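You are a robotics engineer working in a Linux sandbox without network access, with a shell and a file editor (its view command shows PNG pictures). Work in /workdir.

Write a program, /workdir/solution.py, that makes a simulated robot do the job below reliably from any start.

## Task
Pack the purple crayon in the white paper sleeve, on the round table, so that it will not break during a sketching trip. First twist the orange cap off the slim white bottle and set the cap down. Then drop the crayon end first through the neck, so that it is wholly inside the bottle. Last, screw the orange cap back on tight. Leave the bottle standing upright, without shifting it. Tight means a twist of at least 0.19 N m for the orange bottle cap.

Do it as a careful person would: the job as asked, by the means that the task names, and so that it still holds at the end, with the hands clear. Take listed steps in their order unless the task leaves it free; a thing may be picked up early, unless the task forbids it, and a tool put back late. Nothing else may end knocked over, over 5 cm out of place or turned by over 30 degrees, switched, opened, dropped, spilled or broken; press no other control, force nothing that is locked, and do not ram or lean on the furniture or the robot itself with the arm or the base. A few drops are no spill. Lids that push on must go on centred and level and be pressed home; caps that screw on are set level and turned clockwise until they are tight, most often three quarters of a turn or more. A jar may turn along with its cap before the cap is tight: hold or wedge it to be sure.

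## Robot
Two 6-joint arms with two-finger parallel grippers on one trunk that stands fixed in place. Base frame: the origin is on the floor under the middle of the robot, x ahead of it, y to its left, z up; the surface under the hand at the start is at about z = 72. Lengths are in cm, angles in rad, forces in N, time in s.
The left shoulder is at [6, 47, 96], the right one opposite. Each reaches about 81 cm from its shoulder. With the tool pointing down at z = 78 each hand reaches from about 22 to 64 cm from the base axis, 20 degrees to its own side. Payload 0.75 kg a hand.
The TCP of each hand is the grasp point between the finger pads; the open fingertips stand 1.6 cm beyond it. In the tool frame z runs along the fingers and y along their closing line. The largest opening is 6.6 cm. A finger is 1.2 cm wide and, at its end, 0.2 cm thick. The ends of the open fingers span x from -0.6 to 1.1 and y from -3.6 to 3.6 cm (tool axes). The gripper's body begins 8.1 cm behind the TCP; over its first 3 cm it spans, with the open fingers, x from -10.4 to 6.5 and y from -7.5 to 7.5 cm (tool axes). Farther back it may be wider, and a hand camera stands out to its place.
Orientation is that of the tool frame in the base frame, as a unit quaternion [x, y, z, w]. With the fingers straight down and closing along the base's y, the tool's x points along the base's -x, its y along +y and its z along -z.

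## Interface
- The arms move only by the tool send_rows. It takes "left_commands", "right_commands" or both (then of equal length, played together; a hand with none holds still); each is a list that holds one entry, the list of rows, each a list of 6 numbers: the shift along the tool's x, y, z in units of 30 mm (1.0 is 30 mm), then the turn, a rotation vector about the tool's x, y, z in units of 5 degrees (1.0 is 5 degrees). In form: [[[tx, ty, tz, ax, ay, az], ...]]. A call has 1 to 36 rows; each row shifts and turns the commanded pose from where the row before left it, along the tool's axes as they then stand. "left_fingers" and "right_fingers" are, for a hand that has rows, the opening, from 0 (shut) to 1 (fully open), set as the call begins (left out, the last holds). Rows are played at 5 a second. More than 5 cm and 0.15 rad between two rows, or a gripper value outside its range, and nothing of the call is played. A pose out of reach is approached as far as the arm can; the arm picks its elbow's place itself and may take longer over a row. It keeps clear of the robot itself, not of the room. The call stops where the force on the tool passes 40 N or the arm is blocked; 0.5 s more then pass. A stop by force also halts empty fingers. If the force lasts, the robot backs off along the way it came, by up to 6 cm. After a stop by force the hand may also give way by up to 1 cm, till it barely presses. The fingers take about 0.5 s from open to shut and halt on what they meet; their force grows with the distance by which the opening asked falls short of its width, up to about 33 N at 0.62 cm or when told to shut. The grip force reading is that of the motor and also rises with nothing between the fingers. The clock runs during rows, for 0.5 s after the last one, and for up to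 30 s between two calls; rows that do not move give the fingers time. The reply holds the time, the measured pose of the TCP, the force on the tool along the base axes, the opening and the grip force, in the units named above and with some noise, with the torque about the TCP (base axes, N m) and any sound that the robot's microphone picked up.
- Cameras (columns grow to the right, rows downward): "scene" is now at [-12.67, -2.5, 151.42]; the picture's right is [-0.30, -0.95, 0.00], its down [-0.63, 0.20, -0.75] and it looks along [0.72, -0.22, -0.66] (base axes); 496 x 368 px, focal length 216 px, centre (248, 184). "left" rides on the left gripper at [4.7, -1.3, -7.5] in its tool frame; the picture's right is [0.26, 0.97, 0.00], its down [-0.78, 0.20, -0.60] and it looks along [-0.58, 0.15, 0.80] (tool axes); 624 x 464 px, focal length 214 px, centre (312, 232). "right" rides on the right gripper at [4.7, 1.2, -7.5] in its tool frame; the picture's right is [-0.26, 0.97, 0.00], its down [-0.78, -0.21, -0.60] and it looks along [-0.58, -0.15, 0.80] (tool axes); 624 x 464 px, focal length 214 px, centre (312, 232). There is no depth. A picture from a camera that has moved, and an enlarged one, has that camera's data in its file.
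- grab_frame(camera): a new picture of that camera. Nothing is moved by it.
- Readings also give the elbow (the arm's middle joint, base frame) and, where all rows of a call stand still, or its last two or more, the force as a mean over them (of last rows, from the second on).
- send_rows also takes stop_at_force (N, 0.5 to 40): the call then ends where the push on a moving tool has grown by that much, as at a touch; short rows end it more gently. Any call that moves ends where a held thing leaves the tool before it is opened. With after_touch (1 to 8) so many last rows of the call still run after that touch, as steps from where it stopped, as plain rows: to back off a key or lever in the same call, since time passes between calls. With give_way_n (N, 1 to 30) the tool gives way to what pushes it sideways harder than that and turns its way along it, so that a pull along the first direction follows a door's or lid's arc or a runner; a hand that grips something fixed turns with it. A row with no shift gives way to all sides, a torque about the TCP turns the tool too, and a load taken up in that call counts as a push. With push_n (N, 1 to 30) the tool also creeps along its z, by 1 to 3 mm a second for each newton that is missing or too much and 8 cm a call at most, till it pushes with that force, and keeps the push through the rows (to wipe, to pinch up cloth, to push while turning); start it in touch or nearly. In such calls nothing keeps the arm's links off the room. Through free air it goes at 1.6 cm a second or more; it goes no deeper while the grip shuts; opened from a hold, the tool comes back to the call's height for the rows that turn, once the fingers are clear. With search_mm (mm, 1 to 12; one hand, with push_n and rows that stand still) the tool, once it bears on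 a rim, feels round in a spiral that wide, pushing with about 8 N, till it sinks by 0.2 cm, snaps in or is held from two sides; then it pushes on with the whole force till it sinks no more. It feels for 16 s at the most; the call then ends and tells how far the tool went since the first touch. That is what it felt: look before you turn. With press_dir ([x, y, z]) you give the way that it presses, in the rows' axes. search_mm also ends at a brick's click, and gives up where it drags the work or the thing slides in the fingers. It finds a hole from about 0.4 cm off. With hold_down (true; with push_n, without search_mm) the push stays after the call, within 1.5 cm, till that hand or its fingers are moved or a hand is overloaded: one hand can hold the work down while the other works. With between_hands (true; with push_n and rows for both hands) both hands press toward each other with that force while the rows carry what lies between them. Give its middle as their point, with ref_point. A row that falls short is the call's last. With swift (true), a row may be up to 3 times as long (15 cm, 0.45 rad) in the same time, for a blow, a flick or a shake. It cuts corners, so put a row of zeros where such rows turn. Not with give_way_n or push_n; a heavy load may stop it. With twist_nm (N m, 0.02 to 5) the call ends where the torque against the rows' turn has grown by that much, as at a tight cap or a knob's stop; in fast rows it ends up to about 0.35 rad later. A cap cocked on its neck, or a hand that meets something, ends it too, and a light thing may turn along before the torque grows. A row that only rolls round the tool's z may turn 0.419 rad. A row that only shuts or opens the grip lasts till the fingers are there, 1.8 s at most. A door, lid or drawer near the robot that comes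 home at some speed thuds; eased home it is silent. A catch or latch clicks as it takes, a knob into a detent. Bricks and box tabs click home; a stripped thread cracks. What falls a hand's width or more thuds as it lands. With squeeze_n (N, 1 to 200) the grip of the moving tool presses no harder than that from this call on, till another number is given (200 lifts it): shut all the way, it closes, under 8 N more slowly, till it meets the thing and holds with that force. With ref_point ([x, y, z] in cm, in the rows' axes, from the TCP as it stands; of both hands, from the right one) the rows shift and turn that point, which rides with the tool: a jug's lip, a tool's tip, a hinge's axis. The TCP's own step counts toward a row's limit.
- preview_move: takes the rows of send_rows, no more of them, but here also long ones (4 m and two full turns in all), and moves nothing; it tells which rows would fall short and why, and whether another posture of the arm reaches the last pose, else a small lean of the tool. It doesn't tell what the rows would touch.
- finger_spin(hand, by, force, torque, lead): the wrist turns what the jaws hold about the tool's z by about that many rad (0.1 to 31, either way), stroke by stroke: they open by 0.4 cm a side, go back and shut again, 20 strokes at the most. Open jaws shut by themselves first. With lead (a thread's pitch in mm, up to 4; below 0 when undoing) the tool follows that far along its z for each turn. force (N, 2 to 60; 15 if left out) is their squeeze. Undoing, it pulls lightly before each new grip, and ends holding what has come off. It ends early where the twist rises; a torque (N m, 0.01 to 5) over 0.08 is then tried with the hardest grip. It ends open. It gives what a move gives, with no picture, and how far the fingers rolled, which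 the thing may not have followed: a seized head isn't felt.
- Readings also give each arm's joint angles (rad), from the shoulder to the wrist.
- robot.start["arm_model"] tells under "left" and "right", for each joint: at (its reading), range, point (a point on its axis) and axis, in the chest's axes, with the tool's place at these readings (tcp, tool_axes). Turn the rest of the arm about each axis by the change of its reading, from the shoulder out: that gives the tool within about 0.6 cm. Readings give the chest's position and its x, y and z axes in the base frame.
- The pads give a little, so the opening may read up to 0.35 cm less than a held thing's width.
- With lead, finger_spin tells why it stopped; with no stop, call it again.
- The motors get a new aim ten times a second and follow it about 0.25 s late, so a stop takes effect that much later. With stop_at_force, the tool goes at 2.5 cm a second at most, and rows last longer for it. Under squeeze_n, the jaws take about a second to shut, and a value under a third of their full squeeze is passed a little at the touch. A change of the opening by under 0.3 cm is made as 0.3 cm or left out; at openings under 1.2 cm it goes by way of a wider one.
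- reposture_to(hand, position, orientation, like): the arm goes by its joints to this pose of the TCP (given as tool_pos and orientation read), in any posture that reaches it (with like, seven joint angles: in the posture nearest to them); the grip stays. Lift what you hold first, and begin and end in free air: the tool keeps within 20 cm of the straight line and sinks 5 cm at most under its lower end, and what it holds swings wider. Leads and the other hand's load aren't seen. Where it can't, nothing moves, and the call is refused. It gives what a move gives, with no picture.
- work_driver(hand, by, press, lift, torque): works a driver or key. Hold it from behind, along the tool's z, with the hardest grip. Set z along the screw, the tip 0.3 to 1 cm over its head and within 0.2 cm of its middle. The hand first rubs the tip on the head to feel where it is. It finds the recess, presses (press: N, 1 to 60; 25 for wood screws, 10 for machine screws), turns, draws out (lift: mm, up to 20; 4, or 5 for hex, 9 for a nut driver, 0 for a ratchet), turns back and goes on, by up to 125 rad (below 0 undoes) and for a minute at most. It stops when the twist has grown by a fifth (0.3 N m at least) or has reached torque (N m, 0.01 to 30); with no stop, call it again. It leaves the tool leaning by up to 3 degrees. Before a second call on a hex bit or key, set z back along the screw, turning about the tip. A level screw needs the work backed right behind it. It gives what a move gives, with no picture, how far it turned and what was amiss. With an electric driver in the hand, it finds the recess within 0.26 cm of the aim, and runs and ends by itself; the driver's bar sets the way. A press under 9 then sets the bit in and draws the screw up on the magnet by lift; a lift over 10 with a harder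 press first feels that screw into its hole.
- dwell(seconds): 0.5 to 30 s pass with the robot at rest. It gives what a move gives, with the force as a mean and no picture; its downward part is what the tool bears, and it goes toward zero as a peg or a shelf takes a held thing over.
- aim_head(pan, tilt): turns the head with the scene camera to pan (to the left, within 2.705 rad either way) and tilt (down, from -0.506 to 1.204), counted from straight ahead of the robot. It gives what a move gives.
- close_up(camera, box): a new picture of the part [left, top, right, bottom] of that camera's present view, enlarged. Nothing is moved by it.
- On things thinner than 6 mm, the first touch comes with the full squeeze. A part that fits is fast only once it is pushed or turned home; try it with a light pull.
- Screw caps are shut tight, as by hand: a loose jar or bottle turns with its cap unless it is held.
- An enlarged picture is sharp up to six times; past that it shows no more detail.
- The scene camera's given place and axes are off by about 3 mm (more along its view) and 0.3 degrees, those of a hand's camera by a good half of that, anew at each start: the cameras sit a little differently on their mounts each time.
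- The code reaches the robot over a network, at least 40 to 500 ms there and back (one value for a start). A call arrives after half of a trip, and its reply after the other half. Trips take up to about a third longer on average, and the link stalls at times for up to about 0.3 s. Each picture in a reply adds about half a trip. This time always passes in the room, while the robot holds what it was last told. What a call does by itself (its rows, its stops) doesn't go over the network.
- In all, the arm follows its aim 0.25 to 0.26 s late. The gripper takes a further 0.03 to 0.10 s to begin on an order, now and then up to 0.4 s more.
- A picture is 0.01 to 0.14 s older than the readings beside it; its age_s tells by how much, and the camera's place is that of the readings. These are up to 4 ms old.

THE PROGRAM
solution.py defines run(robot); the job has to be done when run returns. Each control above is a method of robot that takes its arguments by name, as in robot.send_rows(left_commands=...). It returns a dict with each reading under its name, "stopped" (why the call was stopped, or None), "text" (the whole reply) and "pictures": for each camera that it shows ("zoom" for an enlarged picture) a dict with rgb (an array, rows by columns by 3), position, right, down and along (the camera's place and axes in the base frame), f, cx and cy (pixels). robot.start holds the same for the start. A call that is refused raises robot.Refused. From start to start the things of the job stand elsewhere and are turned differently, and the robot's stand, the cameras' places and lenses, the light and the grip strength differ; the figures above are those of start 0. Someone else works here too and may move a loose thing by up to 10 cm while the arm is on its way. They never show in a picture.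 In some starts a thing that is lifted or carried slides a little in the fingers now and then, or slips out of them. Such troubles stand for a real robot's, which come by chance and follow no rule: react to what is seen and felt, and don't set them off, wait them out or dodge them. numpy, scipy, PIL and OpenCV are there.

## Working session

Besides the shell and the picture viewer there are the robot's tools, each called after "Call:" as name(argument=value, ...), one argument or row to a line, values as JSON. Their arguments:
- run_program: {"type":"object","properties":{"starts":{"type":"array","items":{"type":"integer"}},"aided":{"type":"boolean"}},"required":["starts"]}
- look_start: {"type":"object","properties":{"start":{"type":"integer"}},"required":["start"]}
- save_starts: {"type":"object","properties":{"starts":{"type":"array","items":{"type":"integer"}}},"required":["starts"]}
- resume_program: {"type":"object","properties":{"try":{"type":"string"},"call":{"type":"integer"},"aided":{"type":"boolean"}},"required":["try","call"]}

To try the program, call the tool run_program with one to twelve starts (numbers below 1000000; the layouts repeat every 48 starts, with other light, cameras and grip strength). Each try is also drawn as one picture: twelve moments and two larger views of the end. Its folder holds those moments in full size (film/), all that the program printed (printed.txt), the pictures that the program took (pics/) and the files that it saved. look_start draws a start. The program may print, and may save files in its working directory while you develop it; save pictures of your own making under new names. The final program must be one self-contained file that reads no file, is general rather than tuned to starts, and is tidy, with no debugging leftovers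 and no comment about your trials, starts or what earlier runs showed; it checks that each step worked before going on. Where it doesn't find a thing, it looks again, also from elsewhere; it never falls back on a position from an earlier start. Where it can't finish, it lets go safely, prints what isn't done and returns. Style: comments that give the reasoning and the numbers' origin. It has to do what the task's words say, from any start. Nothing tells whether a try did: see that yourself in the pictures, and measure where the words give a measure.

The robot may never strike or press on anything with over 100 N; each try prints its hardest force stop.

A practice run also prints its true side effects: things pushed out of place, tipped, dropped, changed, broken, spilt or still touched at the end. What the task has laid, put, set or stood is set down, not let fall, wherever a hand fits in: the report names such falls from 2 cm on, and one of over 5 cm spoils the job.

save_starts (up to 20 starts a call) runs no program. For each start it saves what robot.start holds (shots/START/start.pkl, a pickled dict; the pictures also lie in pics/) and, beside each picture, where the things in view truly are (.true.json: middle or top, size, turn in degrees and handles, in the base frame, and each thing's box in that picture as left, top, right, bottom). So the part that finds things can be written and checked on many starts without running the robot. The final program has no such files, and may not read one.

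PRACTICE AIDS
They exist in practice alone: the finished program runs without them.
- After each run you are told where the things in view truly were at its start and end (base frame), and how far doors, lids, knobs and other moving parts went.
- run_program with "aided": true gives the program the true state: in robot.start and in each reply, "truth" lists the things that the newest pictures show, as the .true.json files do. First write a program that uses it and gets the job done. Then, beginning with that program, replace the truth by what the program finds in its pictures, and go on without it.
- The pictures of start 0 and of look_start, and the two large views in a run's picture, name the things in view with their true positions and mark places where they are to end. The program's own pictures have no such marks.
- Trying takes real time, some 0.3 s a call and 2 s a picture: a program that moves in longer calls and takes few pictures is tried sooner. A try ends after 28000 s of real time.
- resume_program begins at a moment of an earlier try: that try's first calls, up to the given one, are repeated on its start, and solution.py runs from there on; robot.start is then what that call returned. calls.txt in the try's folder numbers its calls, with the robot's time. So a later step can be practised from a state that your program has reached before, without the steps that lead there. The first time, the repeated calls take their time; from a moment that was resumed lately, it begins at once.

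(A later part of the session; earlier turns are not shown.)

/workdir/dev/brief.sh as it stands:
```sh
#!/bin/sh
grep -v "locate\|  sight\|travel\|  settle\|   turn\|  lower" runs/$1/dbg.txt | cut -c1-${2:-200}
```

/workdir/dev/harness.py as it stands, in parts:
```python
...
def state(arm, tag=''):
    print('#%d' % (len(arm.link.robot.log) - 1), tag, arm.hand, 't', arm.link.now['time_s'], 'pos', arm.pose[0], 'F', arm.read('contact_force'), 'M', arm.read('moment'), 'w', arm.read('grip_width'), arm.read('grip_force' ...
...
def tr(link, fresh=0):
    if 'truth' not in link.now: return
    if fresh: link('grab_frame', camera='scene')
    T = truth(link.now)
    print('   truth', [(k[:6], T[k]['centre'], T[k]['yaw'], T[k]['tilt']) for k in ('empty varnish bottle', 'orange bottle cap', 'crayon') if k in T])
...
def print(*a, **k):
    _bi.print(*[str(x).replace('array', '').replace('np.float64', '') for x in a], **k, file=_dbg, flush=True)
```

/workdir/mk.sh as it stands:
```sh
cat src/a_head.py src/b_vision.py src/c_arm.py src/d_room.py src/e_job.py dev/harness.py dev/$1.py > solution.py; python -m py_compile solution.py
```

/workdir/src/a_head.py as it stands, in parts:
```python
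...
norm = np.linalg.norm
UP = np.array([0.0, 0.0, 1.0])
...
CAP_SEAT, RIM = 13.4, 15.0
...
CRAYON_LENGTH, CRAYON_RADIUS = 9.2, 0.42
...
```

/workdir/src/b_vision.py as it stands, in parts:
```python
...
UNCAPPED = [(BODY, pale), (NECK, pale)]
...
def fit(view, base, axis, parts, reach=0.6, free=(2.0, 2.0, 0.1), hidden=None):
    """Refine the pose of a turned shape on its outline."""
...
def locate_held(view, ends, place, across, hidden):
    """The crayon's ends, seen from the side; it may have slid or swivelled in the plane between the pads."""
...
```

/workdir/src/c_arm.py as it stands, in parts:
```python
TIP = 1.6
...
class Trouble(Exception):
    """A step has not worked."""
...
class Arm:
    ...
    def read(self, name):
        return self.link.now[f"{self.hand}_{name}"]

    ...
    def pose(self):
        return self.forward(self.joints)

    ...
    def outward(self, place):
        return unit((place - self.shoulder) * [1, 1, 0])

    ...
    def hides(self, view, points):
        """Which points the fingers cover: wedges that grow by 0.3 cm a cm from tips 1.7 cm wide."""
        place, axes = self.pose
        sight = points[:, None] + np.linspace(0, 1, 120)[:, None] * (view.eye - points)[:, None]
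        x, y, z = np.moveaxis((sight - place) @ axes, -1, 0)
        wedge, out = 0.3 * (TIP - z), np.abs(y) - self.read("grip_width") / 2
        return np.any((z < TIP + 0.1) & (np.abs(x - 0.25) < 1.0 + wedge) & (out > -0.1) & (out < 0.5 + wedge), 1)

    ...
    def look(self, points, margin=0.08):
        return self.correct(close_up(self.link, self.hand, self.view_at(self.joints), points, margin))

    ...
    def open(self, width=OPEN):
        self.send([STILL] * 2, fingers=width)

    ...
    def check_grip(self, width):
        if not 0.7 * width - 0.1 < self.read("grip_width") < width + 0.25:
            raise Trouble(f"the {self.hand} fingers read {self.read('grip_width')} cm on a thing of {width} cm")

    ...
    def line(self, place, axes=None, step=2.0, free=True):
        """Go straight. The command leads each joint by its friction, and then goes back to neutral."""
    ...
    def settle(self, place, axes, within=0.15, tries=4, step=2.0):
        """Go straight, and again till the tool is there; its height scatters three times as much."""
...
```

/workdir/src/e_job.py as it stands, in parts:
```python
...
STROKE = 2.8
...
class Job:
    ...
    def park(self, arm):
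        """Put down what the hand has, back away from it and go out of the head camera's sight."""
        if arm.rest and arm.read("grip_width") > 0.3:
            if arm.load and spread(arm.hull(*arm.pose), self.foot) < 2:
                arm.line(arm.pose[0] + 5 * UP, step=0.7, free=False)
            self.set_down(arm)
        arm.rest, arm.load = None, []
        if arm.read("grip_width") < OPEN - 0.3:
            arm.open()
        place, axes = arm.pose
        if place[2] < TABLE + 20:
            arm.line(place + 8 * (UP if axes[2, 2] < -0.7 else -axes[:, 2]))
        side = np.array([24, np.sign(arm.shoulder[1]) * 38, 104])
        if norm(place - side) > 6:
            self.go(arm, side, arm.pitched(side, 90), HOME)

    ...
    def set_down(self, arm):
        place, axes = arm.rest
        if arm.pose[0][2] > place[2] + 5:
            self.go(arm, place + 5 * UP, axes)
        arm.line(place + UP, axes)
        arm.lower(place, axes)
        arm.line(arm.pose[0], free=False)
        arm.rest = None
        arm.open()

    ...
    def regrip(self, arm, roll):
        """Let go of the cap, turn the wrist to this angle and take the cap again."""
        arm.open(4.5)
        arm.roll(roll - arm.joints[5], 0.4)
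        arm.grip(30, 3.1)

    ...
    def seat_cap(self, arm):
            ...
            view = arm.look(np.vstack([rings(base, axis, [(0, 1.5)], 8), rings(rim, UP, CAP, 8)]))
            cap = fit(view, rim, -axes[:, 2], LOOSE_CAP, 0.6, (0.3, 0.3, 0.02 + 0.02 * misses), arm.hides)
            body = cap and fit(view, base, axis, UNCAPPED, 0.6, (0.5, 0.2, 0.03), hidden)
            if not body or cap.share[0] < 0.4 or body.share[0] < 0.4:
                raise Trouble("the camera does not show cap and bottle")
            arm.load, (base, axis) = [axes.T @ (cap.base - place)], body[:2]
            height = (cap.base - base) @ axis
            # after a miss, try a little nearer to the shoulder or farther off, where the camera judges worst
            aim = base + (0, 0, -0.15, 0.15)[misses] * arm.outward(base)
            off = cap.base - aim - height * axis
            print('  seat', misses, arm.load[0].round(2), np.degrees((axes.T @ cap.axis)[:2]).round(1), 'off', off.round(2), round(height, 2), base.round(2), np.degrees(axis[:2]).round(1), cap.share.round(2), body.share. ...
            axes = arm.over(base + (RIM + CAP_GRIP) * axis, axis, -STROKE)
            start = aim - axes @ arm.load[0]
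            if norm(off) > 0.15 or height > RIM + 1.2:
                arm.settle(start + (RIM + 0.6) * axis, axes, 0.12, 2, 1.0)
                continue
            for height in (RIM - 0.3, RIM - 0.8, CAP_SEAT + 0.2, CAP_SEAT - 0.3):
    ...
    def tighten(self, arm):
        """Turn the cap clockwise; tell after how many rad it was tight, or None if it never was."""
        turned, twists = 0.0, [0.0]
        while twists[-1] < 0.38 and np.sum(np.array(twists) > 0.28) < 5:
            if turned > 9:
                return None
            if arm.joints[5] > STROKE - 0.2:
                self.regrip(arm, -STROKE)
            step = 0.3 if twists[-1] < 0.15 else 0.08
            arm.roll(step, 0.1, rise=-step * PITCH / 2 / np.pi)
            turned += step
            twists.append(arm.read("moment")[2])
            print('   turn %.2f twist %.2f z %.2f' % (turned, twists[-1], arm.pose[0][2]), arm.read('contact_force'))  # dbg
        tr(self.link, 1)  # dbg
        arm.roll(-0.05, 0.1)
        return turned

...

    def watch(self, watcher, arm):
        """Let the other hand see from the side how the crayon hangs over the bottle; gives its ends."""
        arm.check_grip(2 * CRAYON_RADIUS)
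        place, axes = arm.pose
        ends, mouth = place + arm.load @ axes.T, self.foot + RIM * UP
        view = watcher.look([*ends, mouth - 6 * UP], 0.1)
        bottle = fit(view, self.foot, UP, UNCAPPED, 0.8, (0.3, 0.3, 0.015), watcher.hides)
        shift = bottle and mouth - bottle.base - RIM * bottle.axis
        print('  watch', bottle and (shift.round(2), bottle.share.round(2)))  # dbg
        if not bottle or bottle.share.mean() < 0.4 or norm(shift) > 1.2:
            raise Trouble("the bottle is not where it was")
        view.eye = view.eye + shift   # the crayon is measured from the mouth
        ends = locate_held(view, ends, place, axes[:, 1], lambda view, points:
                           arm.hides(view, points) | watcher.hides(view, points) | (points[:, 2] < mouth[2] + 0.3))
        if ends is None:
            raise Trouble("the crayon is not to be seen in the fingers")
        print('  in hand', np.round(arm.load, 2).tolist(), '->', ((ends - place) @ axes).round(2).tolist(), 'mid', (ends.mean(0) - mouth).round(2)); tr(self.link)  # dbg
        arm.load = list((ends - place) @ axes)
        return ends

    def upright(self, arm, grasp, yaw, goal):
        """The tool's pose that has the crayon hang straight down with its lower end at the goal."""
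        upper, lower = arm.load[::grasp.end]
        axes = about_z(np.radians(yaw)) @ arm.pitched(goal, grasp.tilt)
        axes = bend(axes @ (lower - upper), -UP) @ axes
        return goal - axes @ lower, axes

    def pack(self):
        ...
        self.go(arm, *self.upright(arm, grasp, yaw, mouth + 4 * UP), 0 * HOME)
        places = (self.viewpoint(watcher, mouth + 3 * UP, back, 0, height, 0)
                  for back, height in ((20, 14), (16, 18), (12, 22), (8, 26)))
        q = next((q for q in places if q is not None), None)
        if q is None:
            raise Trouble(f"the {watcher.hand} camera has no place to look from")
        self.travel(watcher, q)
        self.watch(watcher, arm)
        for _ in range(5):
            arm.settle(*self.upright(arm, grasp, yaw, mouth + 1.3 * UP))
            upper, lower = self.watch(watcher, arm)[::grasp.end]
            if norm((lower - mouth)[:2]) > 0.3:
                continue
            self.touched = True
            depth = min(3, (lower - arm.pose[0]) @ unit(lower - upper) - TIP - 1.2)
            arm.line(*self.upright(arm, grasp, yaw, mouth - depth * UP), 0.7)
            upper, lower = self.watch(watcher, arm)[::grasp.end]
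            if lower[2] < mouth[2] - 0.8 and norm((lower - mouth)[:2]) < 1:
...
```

```bash
cd /workdir && cat > dev/sum.sh <<'E'
#!/bin/sh
# troubles, sounds, inside scores, seat and tighten summary of runs
for r in runs/$1*; do echo "== $r: $(tail -1 $r/dbg.txt | cut -c1-100)"; grep -E "^[a-z_]+: |CRASH|heard|stopped|inside|seated" $r/dbg.txt | cut -c1-${2:-60}; grep "   turn" $r/dbg.txt | tail -6 | awk '{printf "%s:%s ", $2,$4} END {print ""}'; done
E
sh dev/sum.sh 026 90
```

```text
== runs/026_start11: The crayon is packed and the cap is tight.
  #117 send_rows None ['heard: thud']
    inside [0.98 1.   1.   0.98 0.96]
#159 seated 13.36 right t 219.3 pos [42.56 -4.55 87.41] F [3.9, 5.4, 1.3] M [0.24, -0.01, 
3.60:0.07 3.90:0.05 4.20:0.03 4.50:0.12 4.80:0.10 5.10:0.42 
== runs/026_start12: The crayon is packed and the cap is tight.
  #112 send_rows None ['heard: thud']
    inside [0.94 0.96 0.92 0.88 0.9 ]
#149 seated 13.51 right t 218.6 pos [38.19 -5.76 87.61] F [8.9, 9.2, 6.6] M [-0.41, 0.46, 
3.60:0.12 3.90:0.04 4.20:0.08 4.50:0.28 4.58:0.36 4.66:0.38 
== runs/026_start14: The crayon is packed and the cap is tight.
pack: the crayon is not where it was
pack: the bottle is not where it was
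  #209 send_rows None ['heard: thud']
    inside [0.88 0.88 0.98 0.98 0.9 ]
#249 seated 13.45 right t 327.8 pos [ 37.31 -18.04  87.67] F [-3.6, -3.0, -2.1] M [0.07, -
3.90:0.06 4.20:0.16 4.28:0.15 4.36:0.23 4.44:0.24 4.52:0.38 
== runs/026_start15: The crayon is packed and the cap is tight.
  #110 send_rows None ['heard: thud']
    inside [0.94 1.   1.   0.96 0.75]
#150 seated 13.52 left t 199.5 pos [44.3   8.21 87.25] F [-1.4, 2.0, 1.1] M [0.0, -0.43, 0
4.20:-0.02 4.50:0.26 4.58:0.34 4.66:0.30 4.74:0.23 4.82:0.38 
== runs/026_start16: The crayon is packed and the cap is tight.
pack: the crayon does not go into the neck
  #198 send_rows None ['heard: thud']
    inside [0.9  0.96 1.   1.   0.83]
#236 seated 13.48 right t 324.9 pos [ 39.12 -18.74  87.88] F [-10.3, -7.6, -3.4] M [0.14, 
4.44:0.26 4.52:0.35 4.60:0.27 4.68:0.36 4.76:0.34 4.84:0.50 
== runs/026_start18: The crayon is packed and the cap is tight.
  #131 send_rows None ['heard: thud']
    inside [0.94 0.94 0.96 0.96 0.73]
#170 seated 13.56 right t 292.8 pos [ 48.89 -12.29  87.71] F [12.3, 8.6, 6.5] M [-0.52, 0.
3.30:0.04 3.60:0.12 3.90:0.10 4.20:0.10 4.50:0.32 4.58:0.38 
== runs/026_start2: The crayon is packed and the cap is tight.
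  #134 send_rows None ['heard: thud']
    inside [1.   1.   1.   0.92 0.92]
#172 seated 13.49 right t 240.7 pos [ 38.27 -18.61  87.74] F [6.3, 4.9, 5.1] M [-0.31, 0.5
4.20:0.09 4.50:0.22 4.58:0.25 4.66:0.32 4.74:0.36 4.82:0.41 
== runs/026_start21: The crayon is packed and the cap is tight.
  #131 send_rows None ['heard: thud']
    inside [0.96 1.   1.   0.85 0.71]
#169 seated 13.53 right t 239.9 pos [ 39.97 -17.71  87.66] F [-1.7, -0.8, 2.5] M [0.32, -0
3.90:0.11 4.20:0.12 4.50:0.27 4.58:0.32 4.66:0.35 4.74:0.39 
== runs/026_start22: The crayon is packed and the cap is tight.
  #115 send_rows None ['heard: thud']
    inside [0.81 0.94 0.96 0.83 0.6 ]
#155 seated 13.52 right t 220.4 pos [ 33.67 -10.23  87.65] F [-1.6, -2.2, 0.9] M [0.11, -0
3.68:0.10 3.98:0.09 4.28:0.12 4.58:0.18 4.66:0.27 4.74:0.39 
== runs/026_start5: The crayon is packed and the cap is tight.
  #112 send_rows None ['heard: thud']
    inside [0.71 0.96 1.   0.9  0.88]
#150 seated 13.52 right t 199.5 pos [36.71 -7.13 87.39] F [-1.0, -1.3, 1.6] M [0.07, -0.25
3.90:0.09 4.20:0.05 4.50:0.23 4.58:0.33 4.66:0.34 4.74:0.44 
== runs/026_start7: The crayon is packed and the cap is tight.
  #136 send_rows None ['heard: thud']
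    inside [0.92 0.96 1.   1.   0.9 ]
#174 seated 13.44 right t 230.3 pos [42.96 -4.4  87.7 ] F [-4.3, -6.2, -0.8] M [0.33, -0.2
3.60:0.04 3.90:0.09 4.20:0.06 4.50:0.21 4.58:0.26 4.66:0.39 
== runs/026_start9: The crayon is packed and the cap is tight.
  #111 send_rows None ['heard: thud']
    inside [0.92 1.   1.   0.83 0.9 ]
#150 seated 14.65 right t 211.9 pos [ 40.31 -15.81  88.84] F [2.9, 1.7, 8.9] M [0.2, -0.03
#158 seated 14.62 right t 221.6 pos [ 40.37 -15.73  88.8 ] F [1.6, 0.4, 7.1] M [0.14, -0.1
#165 seated 13.57 right t 230.7 pos [ 40.17 -15.98  87.75] F [-5.2, -3.9, 0.9] M [0.24, -0
recap: the cap has not run down its thread
#283 seated 13.42 right t 419.2 pos [ 40.43 -16.24  87.59] F [0.0, 0.3, 2.8] M [0.14, -0.2
3.60:0.01 3.90:0.04 4.20:0.09 4.50:0.22 4.58:0.23 4.66:0.42 
```

```bash
cd /workdir && sh dev/brief.sh 026_start14 200 | sed -n '/== done take/,/== done drop/p' | grep -v sink; echo; grep -v "locate\|sight\|travel" runs/026_start16/dbg.txt | cut -c1-200 | sed -n '/== done take/,/does not go into/p' | grep -v "sink\|refused"
```

```text
== done take the cap off
grasp right 0.9583333 22 -1 3.2488645319084926
pack: the crayon is not where it was
#134 hold right t 170.4 pos [ 38.1  -18.06  81.36] F [-3.6, -2.6, 7.0] M [-0.31, 0.32, -0.07] w 2.81 32.6 q [0.733, 0.487, 0.0, 2.492, 0.019, -0.96, -0.033]
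   truth [('empty ', [37.1, -18.1, 79.7], -164.0, 1), ('orange', [43.1, -31.5, 73.2], -65.0, 0), ('crayon', [39.9, -13.9, 72.4], -18.0, 124)]
#140 carried right t 178.0 pos [ 36.38 -18.83  81.17] F [-3.7, -0.5, 3.6] M [-0.09, -0.01, -0.11] w 2.81 32.3 q [0.749, 0.497, 0.0, 2.555, 0.024, -1.052, -0.033]
   truth [('empty ', [35.3, -18.9, 79.5], -164.0, 1), ('orange', [43.1, -31.5, 73.2], -65.0, 0), ('crayon', [39.9, -13.9, 72.4], -18.0, 124)]
grasp right 2.4348958 30 -1 2.389557055044551
#159 crayon right t 204.8 pos [ 42.66 -14.42  73.26] F [-13.5, -7.7, 3.9] M [0.1, -0.08, -0.07] w 0.68 20.0 q [0.567, 1.018, 0.0, 1.107, 0.428, 1.391, 0.7]
   truth [('empty ', [35.3, -18.8, 79.5], -164.0, 0), ('orange', [43.1, -31.5, 73.2], -65.0, 0), ('crayon', [40.0, -13.7, 72.4], -19.0, 180)]
   refused [ 0.56  0.35  1.79 -0.42  0.55  0.87] [ 0.55 -0.18  2.46 -1.26 -0.41  0.98]
  watch (([-0.07, -0.06, -0.23]), ([1.  , 0.67]))
    held [-0.9   0.48 -0.06] [0.86 0.93 1.  ]
  in hand [[5.05, -0.0, 4.14], [-2.93, -0.0, -0.43]] -> [[5.59, -0.0, 4.37], [-2.18, -0.0, -0.6]] mid [ 0.13 -0.11  7.39]
   truth [('empty ', [35.3, -18.8, 79.5], -164.0, 0), ('orange', [43.1, -31.5, 73.2], -65.0, 0), ('crayon', [35.3, -18.6, 94.7], -97.0, 88)]
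  watch (([-0.04, -0.08, -0.22]), ([1.  , 0.47]))
    held [-0.3  0.   0. ] [0.81 0.98 0.89]
  in hand [[5.59, -0.0, 4.37], [-2.18, -0.0, -0.6]] -> [[5.57, -0.0, 4.39], [-2.19, -0.0, -0.61]] mid [-0.08  0.04  5.63]
   truth [('empty ', [35.3, -18.8, 79.5], -164.0, 0), ('orange', [43.1, -31.5, 73.2], -65.0, 0), ('crayon', [35.1, -18.4, 92.9], -38.0, 90)]
  watch (([-0.85, -1.08, -0.12]), ([0.86, 0.46]))
pack: the bottle is not where it was
   refused [ 0.57 -0.14  2.44 -1.29 -0.37  1.01] [ 0.57  0.39  1.78 -0.43  0.55  0.87]
grasp right 2.9798179 30 -1 3.2467432366303184
#197 crayon right t 258.4 pos [ 43.89 -14.57  73.32] F [-5.2, -2.7, 3.8] M [-0.01, 0.05, -0.01] w 0.68 20.9 q [0.553, 1.049, 0.0, 1.035, 0.419, 1.429, 0.707]
   truth [('empty ', [35.6, -18.4, 79.5], -164.0, 0), ('orange', [43.1, -31.5, 73.2], -65.0, 0), ('crayon', [40.4, -13.6, 72.4], -17.0, 164)]
   refused [ 0.55  0.36  1.74 -0.46  0.57  0.91] [ 0.55 -0.2   2.44 -1.34 -0.41  1.07]
  watch (([-0.04, -0.03, -0.25]), ([1.  , 0.75]))
    held [-0.9   0.84  0.  ] [0.33 0.96 0.89]
  in hand [[5.73, -0.0, 4.92], [-2.27, -0.0, 0.38]] -> [[6.65, 0.0, 4.57], [-1.36, -0.0, 0.11]] mid [-0.2  -0.54  7.26]
   truth [('empty ', [35.6, -18.4, 79.5], -164.0, 0), ('orange', [43.1, -31.5, 73.2], -65.0, 0), ('crayon', [35.3, -18.6, 94.6], 15.0, 91)]
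  watch (([-0.03, -0.08, -0.25]), ([1.  , 0.71]))
    held [-0.15  0.    0.  ] [0.71 0.98 0.5 ]
  in hand [[6.65, 0.0, 4.57], [-1.36, -0.0, 0.11]] -> [[6.45, -0.0, 4.56], [-1.59, -0.0, -0.0]] mid [0.09 0.1  5.87]
   truth [('empty ', [35.6, -18.4, 79.5], -164.0, 0), ('orange', [43.1, -31.5, 73.2], -65.0, 0), ('crayon', [35.6, -18.0, 93.1], -62.0, 89)]
  watch (([-0.  , -0.14, -0.27]), ([1. , 0.5]))
    held [0.3  0.12 0.03] [0.95 0.93 0.  ]
  in hand [[6.45, -0.0, 4.56], [-1.59, -0.0, -0.0]] -> [[6.11, -0.0, 4.37], [-1.73, -0.0, -0.08]] mid [-0.07  0.11  1.69]
   truth [('empty ', [35.6, -18.3, 79.5], -164.0, 0), ('orange', [43.1, -31.5, 73.2], -65.0, 0), ('crayon', [35.5, -18.0, 88.8], -34.0, 90)]
  #209 send_rows None ['heard: thud']
    inside [0.88 0.88 0.98 0.98 0.9 ]
== done drop the crayon in

== done take the cap off
grasp left 0.45833334 22 -1 10.368955675565768
    settle left [ 0.06 -0.16  0.28] [-0.32 -0.14  0.03]
    settle left [ 0.01 -0.07  0.16] [-0.04 -0.01  0.14]
#121 crayon left t 158.6 pos [38.89  3.35 73.07] F [1.3, -5.3, 5.4] M [0.49, 0.28, 0.15] w 0.7 17.8 q [1.049, 1.033, 0.0, 1.011, -0.367, 1.199, -1.161]
   truth [('empty ', [39.0, -17.9, 79.5], 38.0, 0), ('crayon', [40.5, 5.2, 72.4], -134.0, 0)]
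  watch (([ 0.08,  0.1 , -0.13]), ([1.  , 0.69]))
    held [-0.75 -0.36  0.  ] [0.95 0.49 1.  ]
  in hand [[5.51, -0.0, 3.1], [-3.02, -0.0, -0.34]] -> [[5.9, 0.0, 3.77], [-2.67, 0.0, 0.27]] mid [ 0.1  -0.22  8.99]
   truth [('empty ', [39.0, -17.9, 79.5], 38.0, 0), ('orange', [45.3, -31.3, 73.2], 140.0, 0), ('crayon', [38.7, -18.5, 96.3], 76.0, 90)]
    settle left [-0.02 -0.03 -0.13] [-0.09  0.29 -0.08]
  watch (([ 0.08,  0.13, -0.14]), ([1., 1.]))
    held [-0.3  0.   0. ] [0.95 0.92 0.75]
  in hand [[5.9, 0.0, 3.77], [-2.67, 0.0, 0.27]] -> [[5.95, -0.0, 3.77], [-2.57, -0.0, 0.29]] mid [-0.05 -0.03  5.72]
   truth [('empty ', [39.0, -17.9, 79.5], 38.0, 0), ('orange', [45.3, -31.3, 73.2], 140.0, 0), ('crayon', [38.6, -18.3, 93.1], 11.0, 90)]
  watch (([-0.25,  0.61, -0.08]), ([0.98, 0.67]))
    held [0.   0.6  0.03] [1.   0.95 0.  ]
  in hand [[5.95, -0.0, 3.77], [-2.57, -0.0, 0.29]] -> [[6.04, -0.0, 3.14], [-2.53, -0.0, -0.32]] mid [-0.51 -0.2   4.41]
   truth [('empty ', [39.2, -18.2, 79.5], 37.0, 2), ('orange', [45.3, -31.3, 73.2], 140.0, 0), ('crayon', [38.6, -18.8, 91.6], 102.0, 92)]
    settle left [-0.04  0.17 -0.37] [ 0.53  0.54 -0.13]
    settle left [ 0.09  0.16 -0.26] [0.31 0.14 0.45]
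    settle left [ 0.02  0.04 -0.27] [ 0.05 -0.01  0.07]
  watch (([ 0.06,  0.14, -0.13]), ([1.  , 0.91]))
    held [-0.45 -0.6   0.  ] [0.95 0.94 0.88]
  in hand [[6.04, -0.0, 3.14], [-2.53, -0.0, -0.32]] -> [[5.97, -0.0, 3.79], [-2.62, -0.0, 0.3]] mid [ 0.5  -0.34  5.49]
   truth [('empty ', [39.0, -17.9, 79.5], 38.0, 0), ('orange', [45.3, -31.3, 73.2], 140.0, 0), ('crayon', [39.1, -18.6, 92.9], 14.0, 90)]
    settle left [-0.08  0.04 -1.19] [ 0.93  0.26 -0.01]
    settle left [-0.04  0.02 -0.54] [0.2  0.25 0.09]
    settle left [-0.08 -0.01 -0.47] [0.2  0.31 0.04]
    settle left [-0.03 -0.06 -0.16] [ 0.35 -0.01 -0.08]
  watch (([ 0.06,  0.16, -0.17]), ([1.  , 0.72]))
    held [-0.3  0.   0. ] [0.9  0.96 0.88]
  in hand [[5.97, -0.0, 3.79], [-2.62, -0.0, 0.3]] -> [[6.01, 0.0, 3.75], [-2.53, 0.0, 0.29]] mid [-0.07 -0.02  5.72]
   truth [('empty ', [39.0, -17.9, 79.5], 38.0, 0), ('orange', [45.3, -31.3, 73.2], 140.0, 0), ('crayon', [38.6, -18.3, 93.2], -32.0, 89)]
  watch (([-0.12,  0.49, -0.1 ]), ([1. , 0.6]))
    held [0.   0.36 0.03] [0.95 0.95 0.  ]
  in hand [[6.01, 0.0, 3.75], [-2.53, 0.0, 0.29]] -> [[6.03, -0.0, 3.31], [-2.59, 0.0, -0.13]] mid [-0.34 -0.15  4.35]
   truth [('empty ', [39.1, -18.1, 79.5], 37.0, 2), ('orange', [45.3, -31.3, 73.2], 140.0, 0), ('crayon', [38.6, -18.6, 91.6], 108.0, 91)]
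    settle left [0.1  0.07 0.18] [-0.13  0.23 -0.07]
  watch (([ 0.04,  0.15, -0.13]), ([1.  , 0.76]))
    held [-0.3  -0.36  0.  ] [0.85 0.93 1.  ]
  in hand [[6.03, -0.0, 3.31], [-2.59, 0.0, -0.13]] -> [[5.94, 0.0, 3.74], [-2.61, -0.0, 0.28]] mid [ 0.41 -0.19  6.01]
   truth [('empty ', [39.1, -17.9, 79.5], 37.0, 0), ('orange', [45.3, -31.3, 73.2], 140.0, 0), ('crayon', [39.1, -18.5, 93.4], 51.0, 90)]
    settle left [ 0.1   0.04 -0.81] [0.3  0.34 0.1 ]
    settle left [ 0.14  0.09 -0.51] [0.44 0.39 0.23]
    settle left [ 0.09  0.03 -0.39] [0.26 0.24 0.11]
    settle left [ 0.09  0.07 -0.19] [-0.04 -0.13  0.18]
  watch (([ 0.05,  0.15, -0.14]), ([1.  , 0.76]))
    held [-0.3  0.   0. ] [0.85 0.98 1.  ]
  in hand [[5.94, 0.0, 3.74], [-2.61, -0.0, 0.28]] -> [[6.04, 0.0, 3.71], [-2.55, 0.0, 0.24]] mid [0.05 0.11 5.66]
   truth [('empty ', [39.1, -17.9, 79.5], 37.0, 0), ('orange', [45.3, -31.3, 73.2], 140.0, 0), ('crayon', [38.7, -18.2, 93.1], 6.0, 90)]
  watch (([-0.08,  0.5 , -0.12]), ([0.98, 0.84]))
    held [-0.15  0.36  0.  ] [0.95 1.   0.  ]
  in hand [[6.04, 0.0, 3.71], [-2.55, 0.0, 0.24]] -> [[6.12, 0.0, 3.38], [-2.46, 0.0, -0.07]] mid [-0.24 -0.14  4.25]
   truth [('empty ', [39.1, -18.1, 79.5], 37.0, 1), ('orange', [45.3, -31.3, 73.2], 140.0, 0), ('crayon', [38.7, -18.6, 91.6], 104.0, 92)]
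pack: the crayon does not go into the neck
```

```bash
cd /workdir && grep -v "locate\|sight\|travel" runs/026_start9/dbg.txt | cut -c1-220 | sed -n '/== done drop/,/has not run/p' | grep -v "refused"
```

```text
== done drop the crayon in
    settle left [-0.02  0.12  0.1 ] [ 0.28 -0.19 -0.05]
#131 hold left t 187.1 pos [ 39.54 -16.37  81.66] F [-4.0, 7.8, 6.3] M [0.42, 0.22, -0.02] w 2.65 33.1 q [1.107, 1.073, 0.0, 1.232, -0.07, -0.609, 0.023]
   truth [('empty ', [39.1, -15.7, 79.6], 90.0, 0), ('orange', [45.4, -29.3, 73.2], -172.0, 0), ('crayon', [39.1, -15.6, 77.1], -63.0, 93)]
    settle right [ 0.12 -0.03  0.14] [ 0.05 -0.15 -0.08]
    settle right [0.1  0.05 0.1 ] [-0.05 -0.23 -0.01]
#138 cap picked right t 196.4 pos [ 45.79 -29.71  74.15] F [5.6, 2.4, -0.1] M [-0.08, 0.32, -0.05] w 2.92 33.0 q [0.426, 0.663, 0.0, 1.73, -0.019, 0.766, -2.796]
   truth [('empty ', [39.2, -15.8, 79.6], 90.0, 1), ('orange', [45.4, -29.2, 73.3], -172.0, 1), ('crayon', [39.1, -15.7, 77.1], -64.0, 93)]
  seat 0 [-0.09  0.04  1.96] [ 0.1 -0.1] off [-1.82 -1.77  0.02] 18.85 [ 39.8  -16.4   72.17] [-0.2  0.7] [0.89] [0.88 0.76]
   truth [('empty ', [39.2, -15.8, 79.6], 90.0, 1), ('orange', [37.4, -17.5, 92.2], -153.0, 1), ('crayon', [39.1, -15.7, 77.1], -64.0, 93)]
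    settle right [-0.01 -0.08  0.07] [ 0.07  0.13 -0.01]
  seat 0 [-0.09  0.02  1.93] [ 0.1 -0.4] off [-0.12 -0.09  0.  ] 15.64 [ 39.8  -16.37  72.22] [0.1 0.7] [0.82] [0.79 0.  ]
   truth [('empty ', [39.2, -15.8, 79.6], 90.0, 1), ('orange', [39.2, -15.7, 89.1], -153.0, 1), ('crayon', [39.1, -15.7, 77.1], -64.0, 93)]
    settle right [-0.04 -0.01 -0.02] [-0.07  0.14  0.02]
  seat 0 [-0.15  0.02  1.95] [ 0.4 -0.6] off [-0.05 -0.06  0.  ] 15.54 [ 39.77 -16.37  72.24] [0.1 0.7] [0.78] [0.8 0. ]
   truth [('empty ', [39.2, -15.8, 79.6], 90.0, 0), ('orange', [39.3, -15.7, 89.0], -153.0, 1), ('crayon', [39.1, -15.7, 77.0], -64.0, 93)]
    sink [0.12 0.07 0.11] [-3.7, -5.6, -1.3]
    sink [0.21 0.18 0.54] [-0.7, 0.6, 3.0]
    sink [0.39 0.28 1.05] [2.9, 1.7, 8.9]
#150 seated 14.65 right t 211.9 pos [ 40.31 -15.81  88.84] F [2.9, 1.7, 8.9] M [0.2, -0.03, -0.05] w 2.92 32.7 q [0.756, 0.459, 0.0, 1.504, -0.028, 1.183, -2.801]
   truth [('empty ', [39.3, -15.7, 79.5], 91.0, 1), ('orange', [39.7, -15.4, 88.1], -153.0, 3), ('crayon', [39.2, -15.6, 76.9], -66.0, 93)]
  seat 1 [-0.19  0.05  2.01] [ 1.4 -1.6] off [-0.16 -0.12  0.  ] 15.33 [ 39.86 -16.31  72.22] [0.  0.6] [0.74] [0.79 0.  ]
   truth [('empty ', [39.3, -15.7, 79.5], 91.0, 0), ('orange', [39.3, -15.7, 88.8], -153.0, 5), ('crayon', [39.2, -15.6, 77.0], -64.0, 93)]
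    settle right [-0.05  0.04 -0.04] [-0.13  0.14  0.21]
  seat 1 [-0.17  0.05  1.96] [ 1.2 -1.4] off [-0.04  0.03 -0.  ] 15.61 [ 39.86 -16.32  72.22] [0.1 0.7] [0.77] [0.74 0.  ]
   truth [('empty ', [39.3, -15.7, 79.5], 91.0, 0), ('orange', [39.4, -15.6, 89.1], -153.0, 5), ('crayon', [39.2, -15.6, 77.0], -64.0, 93)]
    sink [0.1  0.13 0.02] [2.1, 2.9, -0.3]
    sink [0.22 0.2  0.45] [-2.0, -1.8, 2.3]
    sink [0.35 0.29 1.02] [1.6, 0.4, 7.1]
#158 seated 14.62 right t 221.6 pos [ 40.37 -15.73  88.8 ] F [1.6, 0.4, 7.1] M [0.14, -0.13, -0.01] w 2.92 33.1 q [0.756, 0.463, 0.0, 1.501, -0.026, 1.183, -2.8]
   truth [('empty ', [39.3, -15.7, 79.5], 91.0, 1), ('orange', [39.8, -15.3, 88.1], -153.0, 5), ('crayon', [39.3, -15.6, 77.0], -66.0, 93)]
  seat 2 [-0.23  0.06  1.99] [ 2.6 -1.8] off [-0.11  0.02  0.01] 15.26 [ 39.53 -16.53  72.22] [1.7 1.5] [0.77] [0.58 0.  ]
   truth [('empty ', [39.3, -15.7, 79.5], 91.0, 0), ('orange', [39.4, -15.6, 88.8], -153.0, 6), ('crayon', [39.3, -15.6, 77.0], -65.0, 93)]
    sink [-0.04 -0.   -0.01] [0.3, -0.6, -0.5]
    sink [0.05 0.07 0.05] [5.5, 5.8, 0.7]
    sink [0.01 0.04 0.04] [-2.1, -2.3, -3.0]
    sink [0.12 0.11 0.46] [-5.2, -3.9, 0.9]
#165 seated 13.57 right t 230.7 pos [ 40.17 -15.98  87.75] F [-5.2, -3.9, 0.9] M [0.24, -0.34, 0.03] w 2.92 33.2 q [0.752, 0.494, 0.0, 1.485, -0.017, 1.21, -2.8]
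   truth [('empty ', [39.4, -15.7, 79.5], 90.0, 1), ('orange', [39.6, -15.5, 87.0], -154.0, 7), ('crayon', [39.2, -15.6, 77.0], -73.0, 92)]
   turn 0.30 twist -0.03 z 87.75 [-0.7, -2.2, 2.3]
   turn 0.60 twist 0.01 z 87.74 [-1.5, -0.9, 1.7]
   turn 0.90 twist 0.00 z 87.74 [-0.3, -1.2, 3.0]
   turn 1.20 twist 0.09 z 87.73 [2.8, 2.7, 5.4]
   turn 1.50 twist 0.11 z 87.73 [2.5, 2.5, 3.8]
   turn 1.80 twist 0.04 z 87.73 [5.2, 3.9, 6.2]
   turn 2.10 twist 0.03 z 87.73 [5.3, 3.4, 6.5]
   turn 2.40 twist 0.04 z 87.74 [3.9, 3.1, 3.6]
   turn 2.70 twist 0.08 z 87.74 [2.4, 1.8, 3.5]
   turn 3.00 twist 0.08 z 87.71 [1.0, 1.6, 3.5]
   turn 3.30 twist -0.03 z 87.71 [0.9, 2.3, 3.3]
   turn 3.60 twist -0.03 z 87.71 [0.7, 1.5, 3.4]
   turn 3.90 twist -0.03 z 87.72 [1.5, 1.3, 2.5]
   turn 4.20 twist 0.07 z 87.74 [-6.4, -5.3, -0.9]
   turn 4.50 twist 0.08 z 87.74 [-0.6, 2.0, 1.4]
   turn 4.80 twist -0.02 z 87.74 [-2.6, -0.7, 2.7]
   turn 5.10 twist 0.07 z 87.74 [2.0, 3.2, 2.6]
   turn 5.40 twist 0.01 z 87.74 [3.2, 4.3, 4.0]
   turn 5.70 twist -0.02 z 87.74 [-0.2, 0.1, 2.2]
   turn 6.00 twist 0.10 z 87.68 [-3.6, -3.4, 0.2]
   turn 6.30 twist 0.13 z 87.67 [-3.3, -2.7, 0.8]
   turn 6.60 twist 0.05 z 87.66 [-5.8, -7.5, -0.3]
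   turn 6.90 twist 0.13 z 87.65 [3.5, 2.0, 2.9]
   turn 7.20 twist 0.06 z 87.64 [2.6, 1.6, 4.5]
   turn 7.50 twist 0.08 z 87.63 [-2.2, -1.6, 2.2]
   turn 7.80 twist 0.14 z 87.62 [-2.3, -2.1, 0.8]
   turn 8.10 twist 0.17 z 87.61 [-4.6, -4.1, 0.0]
   turn 8.18 twist 0.17 z 87.60 [1.0, 0.9, 0.3]
   turn 8.26 twist 0.09 z 87.59 [0.6, 1.8, 1.3]
   turn 8.56 twist 0.14 z 87.56 [-6.1, -3.9, -0.2]
   turn 8.86 twist 0.00 z 87.56 [-2.2, 0.2, 0.2]
   turn 9.16 twist 0.04 z 87.56 [-1.0, -0.5, 0.6]
    settle left [-0.04  0.    0.32] [-0.02 -0.12 -0.05]
#217 hold left t 318.1 pos [ 39.77 -16.41  81.48] F [-8.8, 17.2, 7.9] M [0.14, 0.03, 0.04] w 2.65 30.6 q [1.107, 1.084, 0.0, 1.22, -0.058, -0.607, 0.023]
   truth [('empty ', [39.4, -15.8, 79.6], 90.0, 1), ('orange', [39.5, -15.7, 86.8], 42.0, 1), ('crayon', [39.3, -15.7, 77.1], -75.0, 92)]
  see (([0.3 , 0.25, 0.32]), ([ 0. , -0.3]), ([0.86, 0.17]))
    settle right [-0.08 -0.03  0.1 ] [ 0.06 -0.13  0.19]
  see (([-0.11, -0.21, -0.06]), ([0.2, 0.6]), ([0.8 , 0.54]))
    settle right [ 0.08 -0.03 -0.11] [ 0.01 -0.1  -0.09]
#224 cap right t 327.5 pos [ 40.04 -16.31  87.47] F [5.8, 5.5, 0.9] M [-0.2, 0.38, -0.06] w 2.96 32.7 q [0.75, 0.476, 0.0, 1.525, -0.023, 1.169, 2.803]
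   truth [('empty ', [39.4, -15.9, 79.7], 90.0, 1), ('orange', [39.6, -15.8, 86.9], 41.0, 1), ('crayon', [39.3, -15.8, 77.2], -75.0, 92)]
#229 broke right t 334.3 pos [ 40.   -16.24  87.29] F [-7.7, -5.2, 0.2] M [0.36, -0.42, -0.03] w 2.96 33.6 q [0.75, 0.476, 0.0, 1.532, -0.019, 1.157, 2.204]
   truth [('empty ', [39.4, -15.9, 79.5], 90.0, 1), ('orange', [39.5, -15.8, 86.7], 75.0, 1), ('crayon', [39.3, -15.9, 77.0], -74.0, 92)]
#235 undone right t 349.7 pos [ 39.97 -16.27  87.67] F [3.6, 4.0, -0.1] M [-0.26, 0.28, -0.07] w 2.96 32.7 q [0.752, 0.473, 0.0, 1.524, -0.021, 1.176, -2.801]
   truth [('empty ', [39.4, -15.9, 79.5], 90.0, 1), ('orange', [39.5, -15.8, 87.0], 163.0, 0), ('crayon', [39.3, -15.8, 77.0], -71.0, 92)]
#237 lifted right t 351.9 pos [ 39.9  -16.34  88.52] F [-4.5, -4.1, -3.4] M [0.12, 0.03, -0.02] w 2.96 32.6 q [0.752, 0.461, 0.0, 1.515, -0.023, 1.199, -2.801]
#237  left t 351.9 pos [ 39.85 -16.52  81.4 ] F [-0.9, 2.3, 0.7] M [0.07, -0.01, 0.01] w 2.65 30.5 q [1.105, 1.091, 0.0, 1.208, -0.059, -0.607, 0.021]
   truth [('empty ', [39.4, -15.9, 79.5], 90.0, 1), ('orange', [39.4, -15.9, 87.8], 163.0, 0), ('crayon', [39.3, -15.8, 77.0], -72.0, 92)]
    sink [0.02 0.01 0.52] [-1.9, -2.2, 8.8]
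   truth [('empty ', [39.4, -16.0, 79.5], 90.0, 0), ('orange', [45.5, -29.4, 73.2], 144.0, 0), ('crayon', [39.3, -15.9, 77.0], -67.0, 93)]
recap: the cap has not run down its thread
```

```bash
cd /workdir && cat > dev/an25.py <<'E'
import re,glob,sys,numpy as np
np.set_printoptions(suppress=True,precision=2)
num=lambda s:np.array([float(x) for x in re.findall(r'-?\d+\.?\d*',s)])
for f in sorted(sum([glob.glob(f'/workdir/runs/{p}*/dbg.txt') for p in sys.argv[1:]],[])):
    L=open(f).read().split('\n'); hand='left' if any('seated' in l and 'left' in l for l in L) else 'right'
    for i,l in enumerate(L[:-3]):
        if l.startswith('  seat') and 'sink' in L[i+2]:
            T={k:np.array(c) for k,c,_,_ in eval(L[i+1].split('truth')[1])}; tilt=eval(L[i+1].split('truth')[1])[0][3]
            out=T['empty '][:2]-[6,47 if hand=='left' else -47]; out/=np.linalg.norm(out); R=np.array([out,[-out[1],out[0]]])
            off=num(l.split('off')[1].split(']')[0])[:2]; sk=[num(x.split(']')[0]) for x in L[i+2:i+6] if 'sink' in x]
            print(f.split('/')[-2],'meas',R@off,'true',R@(T['orange']-T['empty '])[:2],'tilt',tilt,'sinks',[(R@s[:2]).round(2).tolist()+[s[2]] for s in sk[:3]])
E
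python dev/an25.py 025 026 | sed 's/np.float64//g'
```

```text
025_start0 meas [-0.09  0.06] true [-0.08  0.06] tilt 1 sinks [[0.04, 0.02, (0.08)], [-0.0, 0.03, (-0.08)], [0.02, 0.05, (0.04)]]
026_start11 meas [0.09 0.05] true [0.01 0.14] tilt 1 sinks [[-0.05, -0.06, (0.01)], [-0.01, -0.05, (0.05)], [0.03, 0.01, (0.04)]]
026_start12 meas [-0.1  0.1] true [0.02 0.14] tilt 1 sinks [[0.08, 0.08, (0.03)], [0.15, 0.03, (0.08)], [0.09, 0.01, (0.08)]]
026_start14 meas [-0.07  0.1 ] true [0.14 0.14] tilt 1 sinks [[0.15, 0.07, (0.1)], [0.09, 0.04, (0.13)], [0.17, 0.06, (0.14)]]
026_start15 meas [-0.05 -0.06] true [-0.14 -0.  ] tilt 1 sinks [[0.04, -0.03, (-0.01)], [0.02, 0.01, (0.07)], [0.07, 0.04, (-0.0)]]
026_start16 meas [-0.11  0.02] true [-0.08  0.07] tilt 1 sinks [[-0.01, -0.04, (-0.15)], [0.07, -0.06, (-0.01)], [0.03, -0.04, (0.07)]]
026_start18 meas [-0.11  0.1 ] true [0.05 0.22] tilt 1 sinks [[0.05, 0.08, (-0.09)], [0.12, 0.05, (0.2)], [0.15, 0.02, (-0.04)]]
026_start2 meas [-0.1  -0.02] true [-0.23  0.2 ] tilt 1 sinks [[0.08, 0.01, (0.07)], [0.06, -0.02, (0.01)], [0.08, -0.0, (0.15)]]
026_start21 meas [-0.09  0.  ] true [-0.08  0.07] tilt 1 sinks [[0.11, -0.04, (-0.0)], [0.15, -0.02, (-0.05)], [0.14, 0.05, (0.08)]]
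026_start22 meas [ 0.05 -0.04] true [0.08 0.06] tilt 1 sinks [[0.11, -0.02, (0.03)], [0.09, -0.02, (0.06)], [0.09, 0.03, (0.11)]]
026_start5 meas [0.01 0.13] true [-0.04  0.22] tilt 1 sinks [[0.01, 0.07, (0.02)], [-0.04, 0.07, (-0.1)], [0.04, 0.07, (0.11)]]
026_start7 meas [-0.03  0.08] true [0.22 0.05] tilt 1 sinks [[0.01, 0.06, (-0.01)], [0.06, 0.08, (-0.0)], [0.07, 0.1, (0.05)]]
026_start9 meas [-0.08 -0.01] true [0.14 0.  ] tilt 0 sinks [[0.14, -0.03, (0.11)], [0.28, -0.01, (0.54)], [0.48, -0.06, (1.05)]]
026_start9 meas [-0.01  0.05] true [0.14 0.  ] tilt 0 sinks [[0.16, 0.03, (0.02)], [0.3, -0.0, (0.45)], [0.45, -0.03, (1.02)]]
026_start9 meas [-0.07  0.09] true [0.14 0.  ] tilt 0 sinks [[-0.03, 0.03, (-0.01)], [0.08, 0.02, (0.05)], [0.03, 0.02, (0.04)]]
026_start9 meas [-0.11  0.09] true [0.14 0.15] tilt 1 sinks [[0.04, 0.01, (-0.15)], [0.09, -0.0, (0.07)], [0.1, -0.01, (-0.02)]]
```

```bash
cd /workdir && python - <<'E'
s=open('src/e_job.py').read()
old=s[s.index("    def watch(self, watcher, arm):"):s.index("    def upright(self")]
new='''    def see_mouth(self, arm, points):
        """A picture of these points, and how far the bottle's mouth in it lies from where it is taken to be."""
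        view = arm.look(points, 0.1)
        bottle = fit(view, self.foot, UP, UNCAPPED, 0.8, (0.4, 0.4, 0.015), arm.hides)
        shift = bottle and self.foot - bottle.base + RIM * (UP - bottle.axis)
        print('  watch', arm.hand, bottle and (shift.round(2), bottle.share.round(2)))  # dbg
        if not bottle or bottle.share.mean() < 0.4 or norm(shift) > 1.5:
            raise Trouble("the bottle is not where it was")
        return view, shift

    def watch(self, watcher, arm):
        """Measure how the crayon hangs over the bottle; gives its ends."""
        arm.check_grip(2 * CRAYON_RADIUS)
        place, axes = arm.pose
        ends, mouth = place + arm.load @ axes.T, self.foot + RIM * UP
        pads = place + self.see_mouth(arm, [mouth, mouth - 8 * UP])[1]
        view, shift = self.see_mouth(watcher, [*ends, mouth - 6 * UP])
        view.eye = view.eye + shift
        ends = locate_held(view, ends, pads, axes[:, 1], lambda view, points:
                           arm.hides(view, points) | watcher.hides(view, points) | (points[:, 2] < mouth[2] + 0.3))
        if ends is None:
            raise Trouble("the crayon is not to be seen in the fingers")
        print('  in hand', np.round(arm.load, 2).tolist(), '->', ((ends - place) @ axes).round(2).tolist(), 'mid', (ends.mean(0) - mouth).round(2), 'across', axes[:, 1].round(2)); tr(self.link)  # dbg
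        arm.load = list((ends - place) @ axes)
        return ends

'''
s=s.replace(old,new)
old=s[s.index("        for _ in range(5):\n            arm.settle(*self.upright"):s.index("        arm.rest = None\n        arm.open(3)")]
new='''        for _ in range(6):
            arm.settle(*self.upright(arm, grasp, yaw, mouth + 1.2 * UP))
            upper, lower = self.watch(watcher, arm)[::grasp.end]
            if norm((lower - mouth)[:2]) > 0.25:
                continue
            self.touched = True
            arm.line(*self.upright(arm, grasp, yaw, mouth - UP), 0.5, free=False)
            upper, lower = self.watch(watcher, arm)[::grasp.end]
            if lower[2] < mouth[2] - 0.5 and norm((lower - mouth)[:2]) < 0.9:
                break
            arm.line(arm.pose[0] + 2.5 * UP, step=0.7, free=False)
        else:
            raise Trouble("the crayon does not go into the neck")
        depth = np.clip((arm.pose[0] - lower)[2] - TIP - 1.2, 1, 3)
        arm.line(*self.upright(arm, grasp, yaw, mouth - depth * UP), 0.7, free=False)
        state(arm, 'inserted'); tr(self.link, 1)  # dbg
'''
s=s.replace(old,new)
s=s.replace("aim = base + (0, 0, -0.15, 0.15)[misses] * arm.outward(base)","aim = base + (-0.08, -0.2, 0.08, -0.08)[misses] * arm.outward(base)")
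s=s.replace('''                arm.rest, arm.load = None, []
                return
''','''                arm.rest, arm.load = None, []
                return self.regrip(arm, -STROKE)   # let go, so that the cap lies level on its thread
''')
s=s.replace("if turned > 9:","if turned > 12:")
open('src/e_job.py','w').write(s)
E
sh mk.sh full
```

```text
(no output)
```

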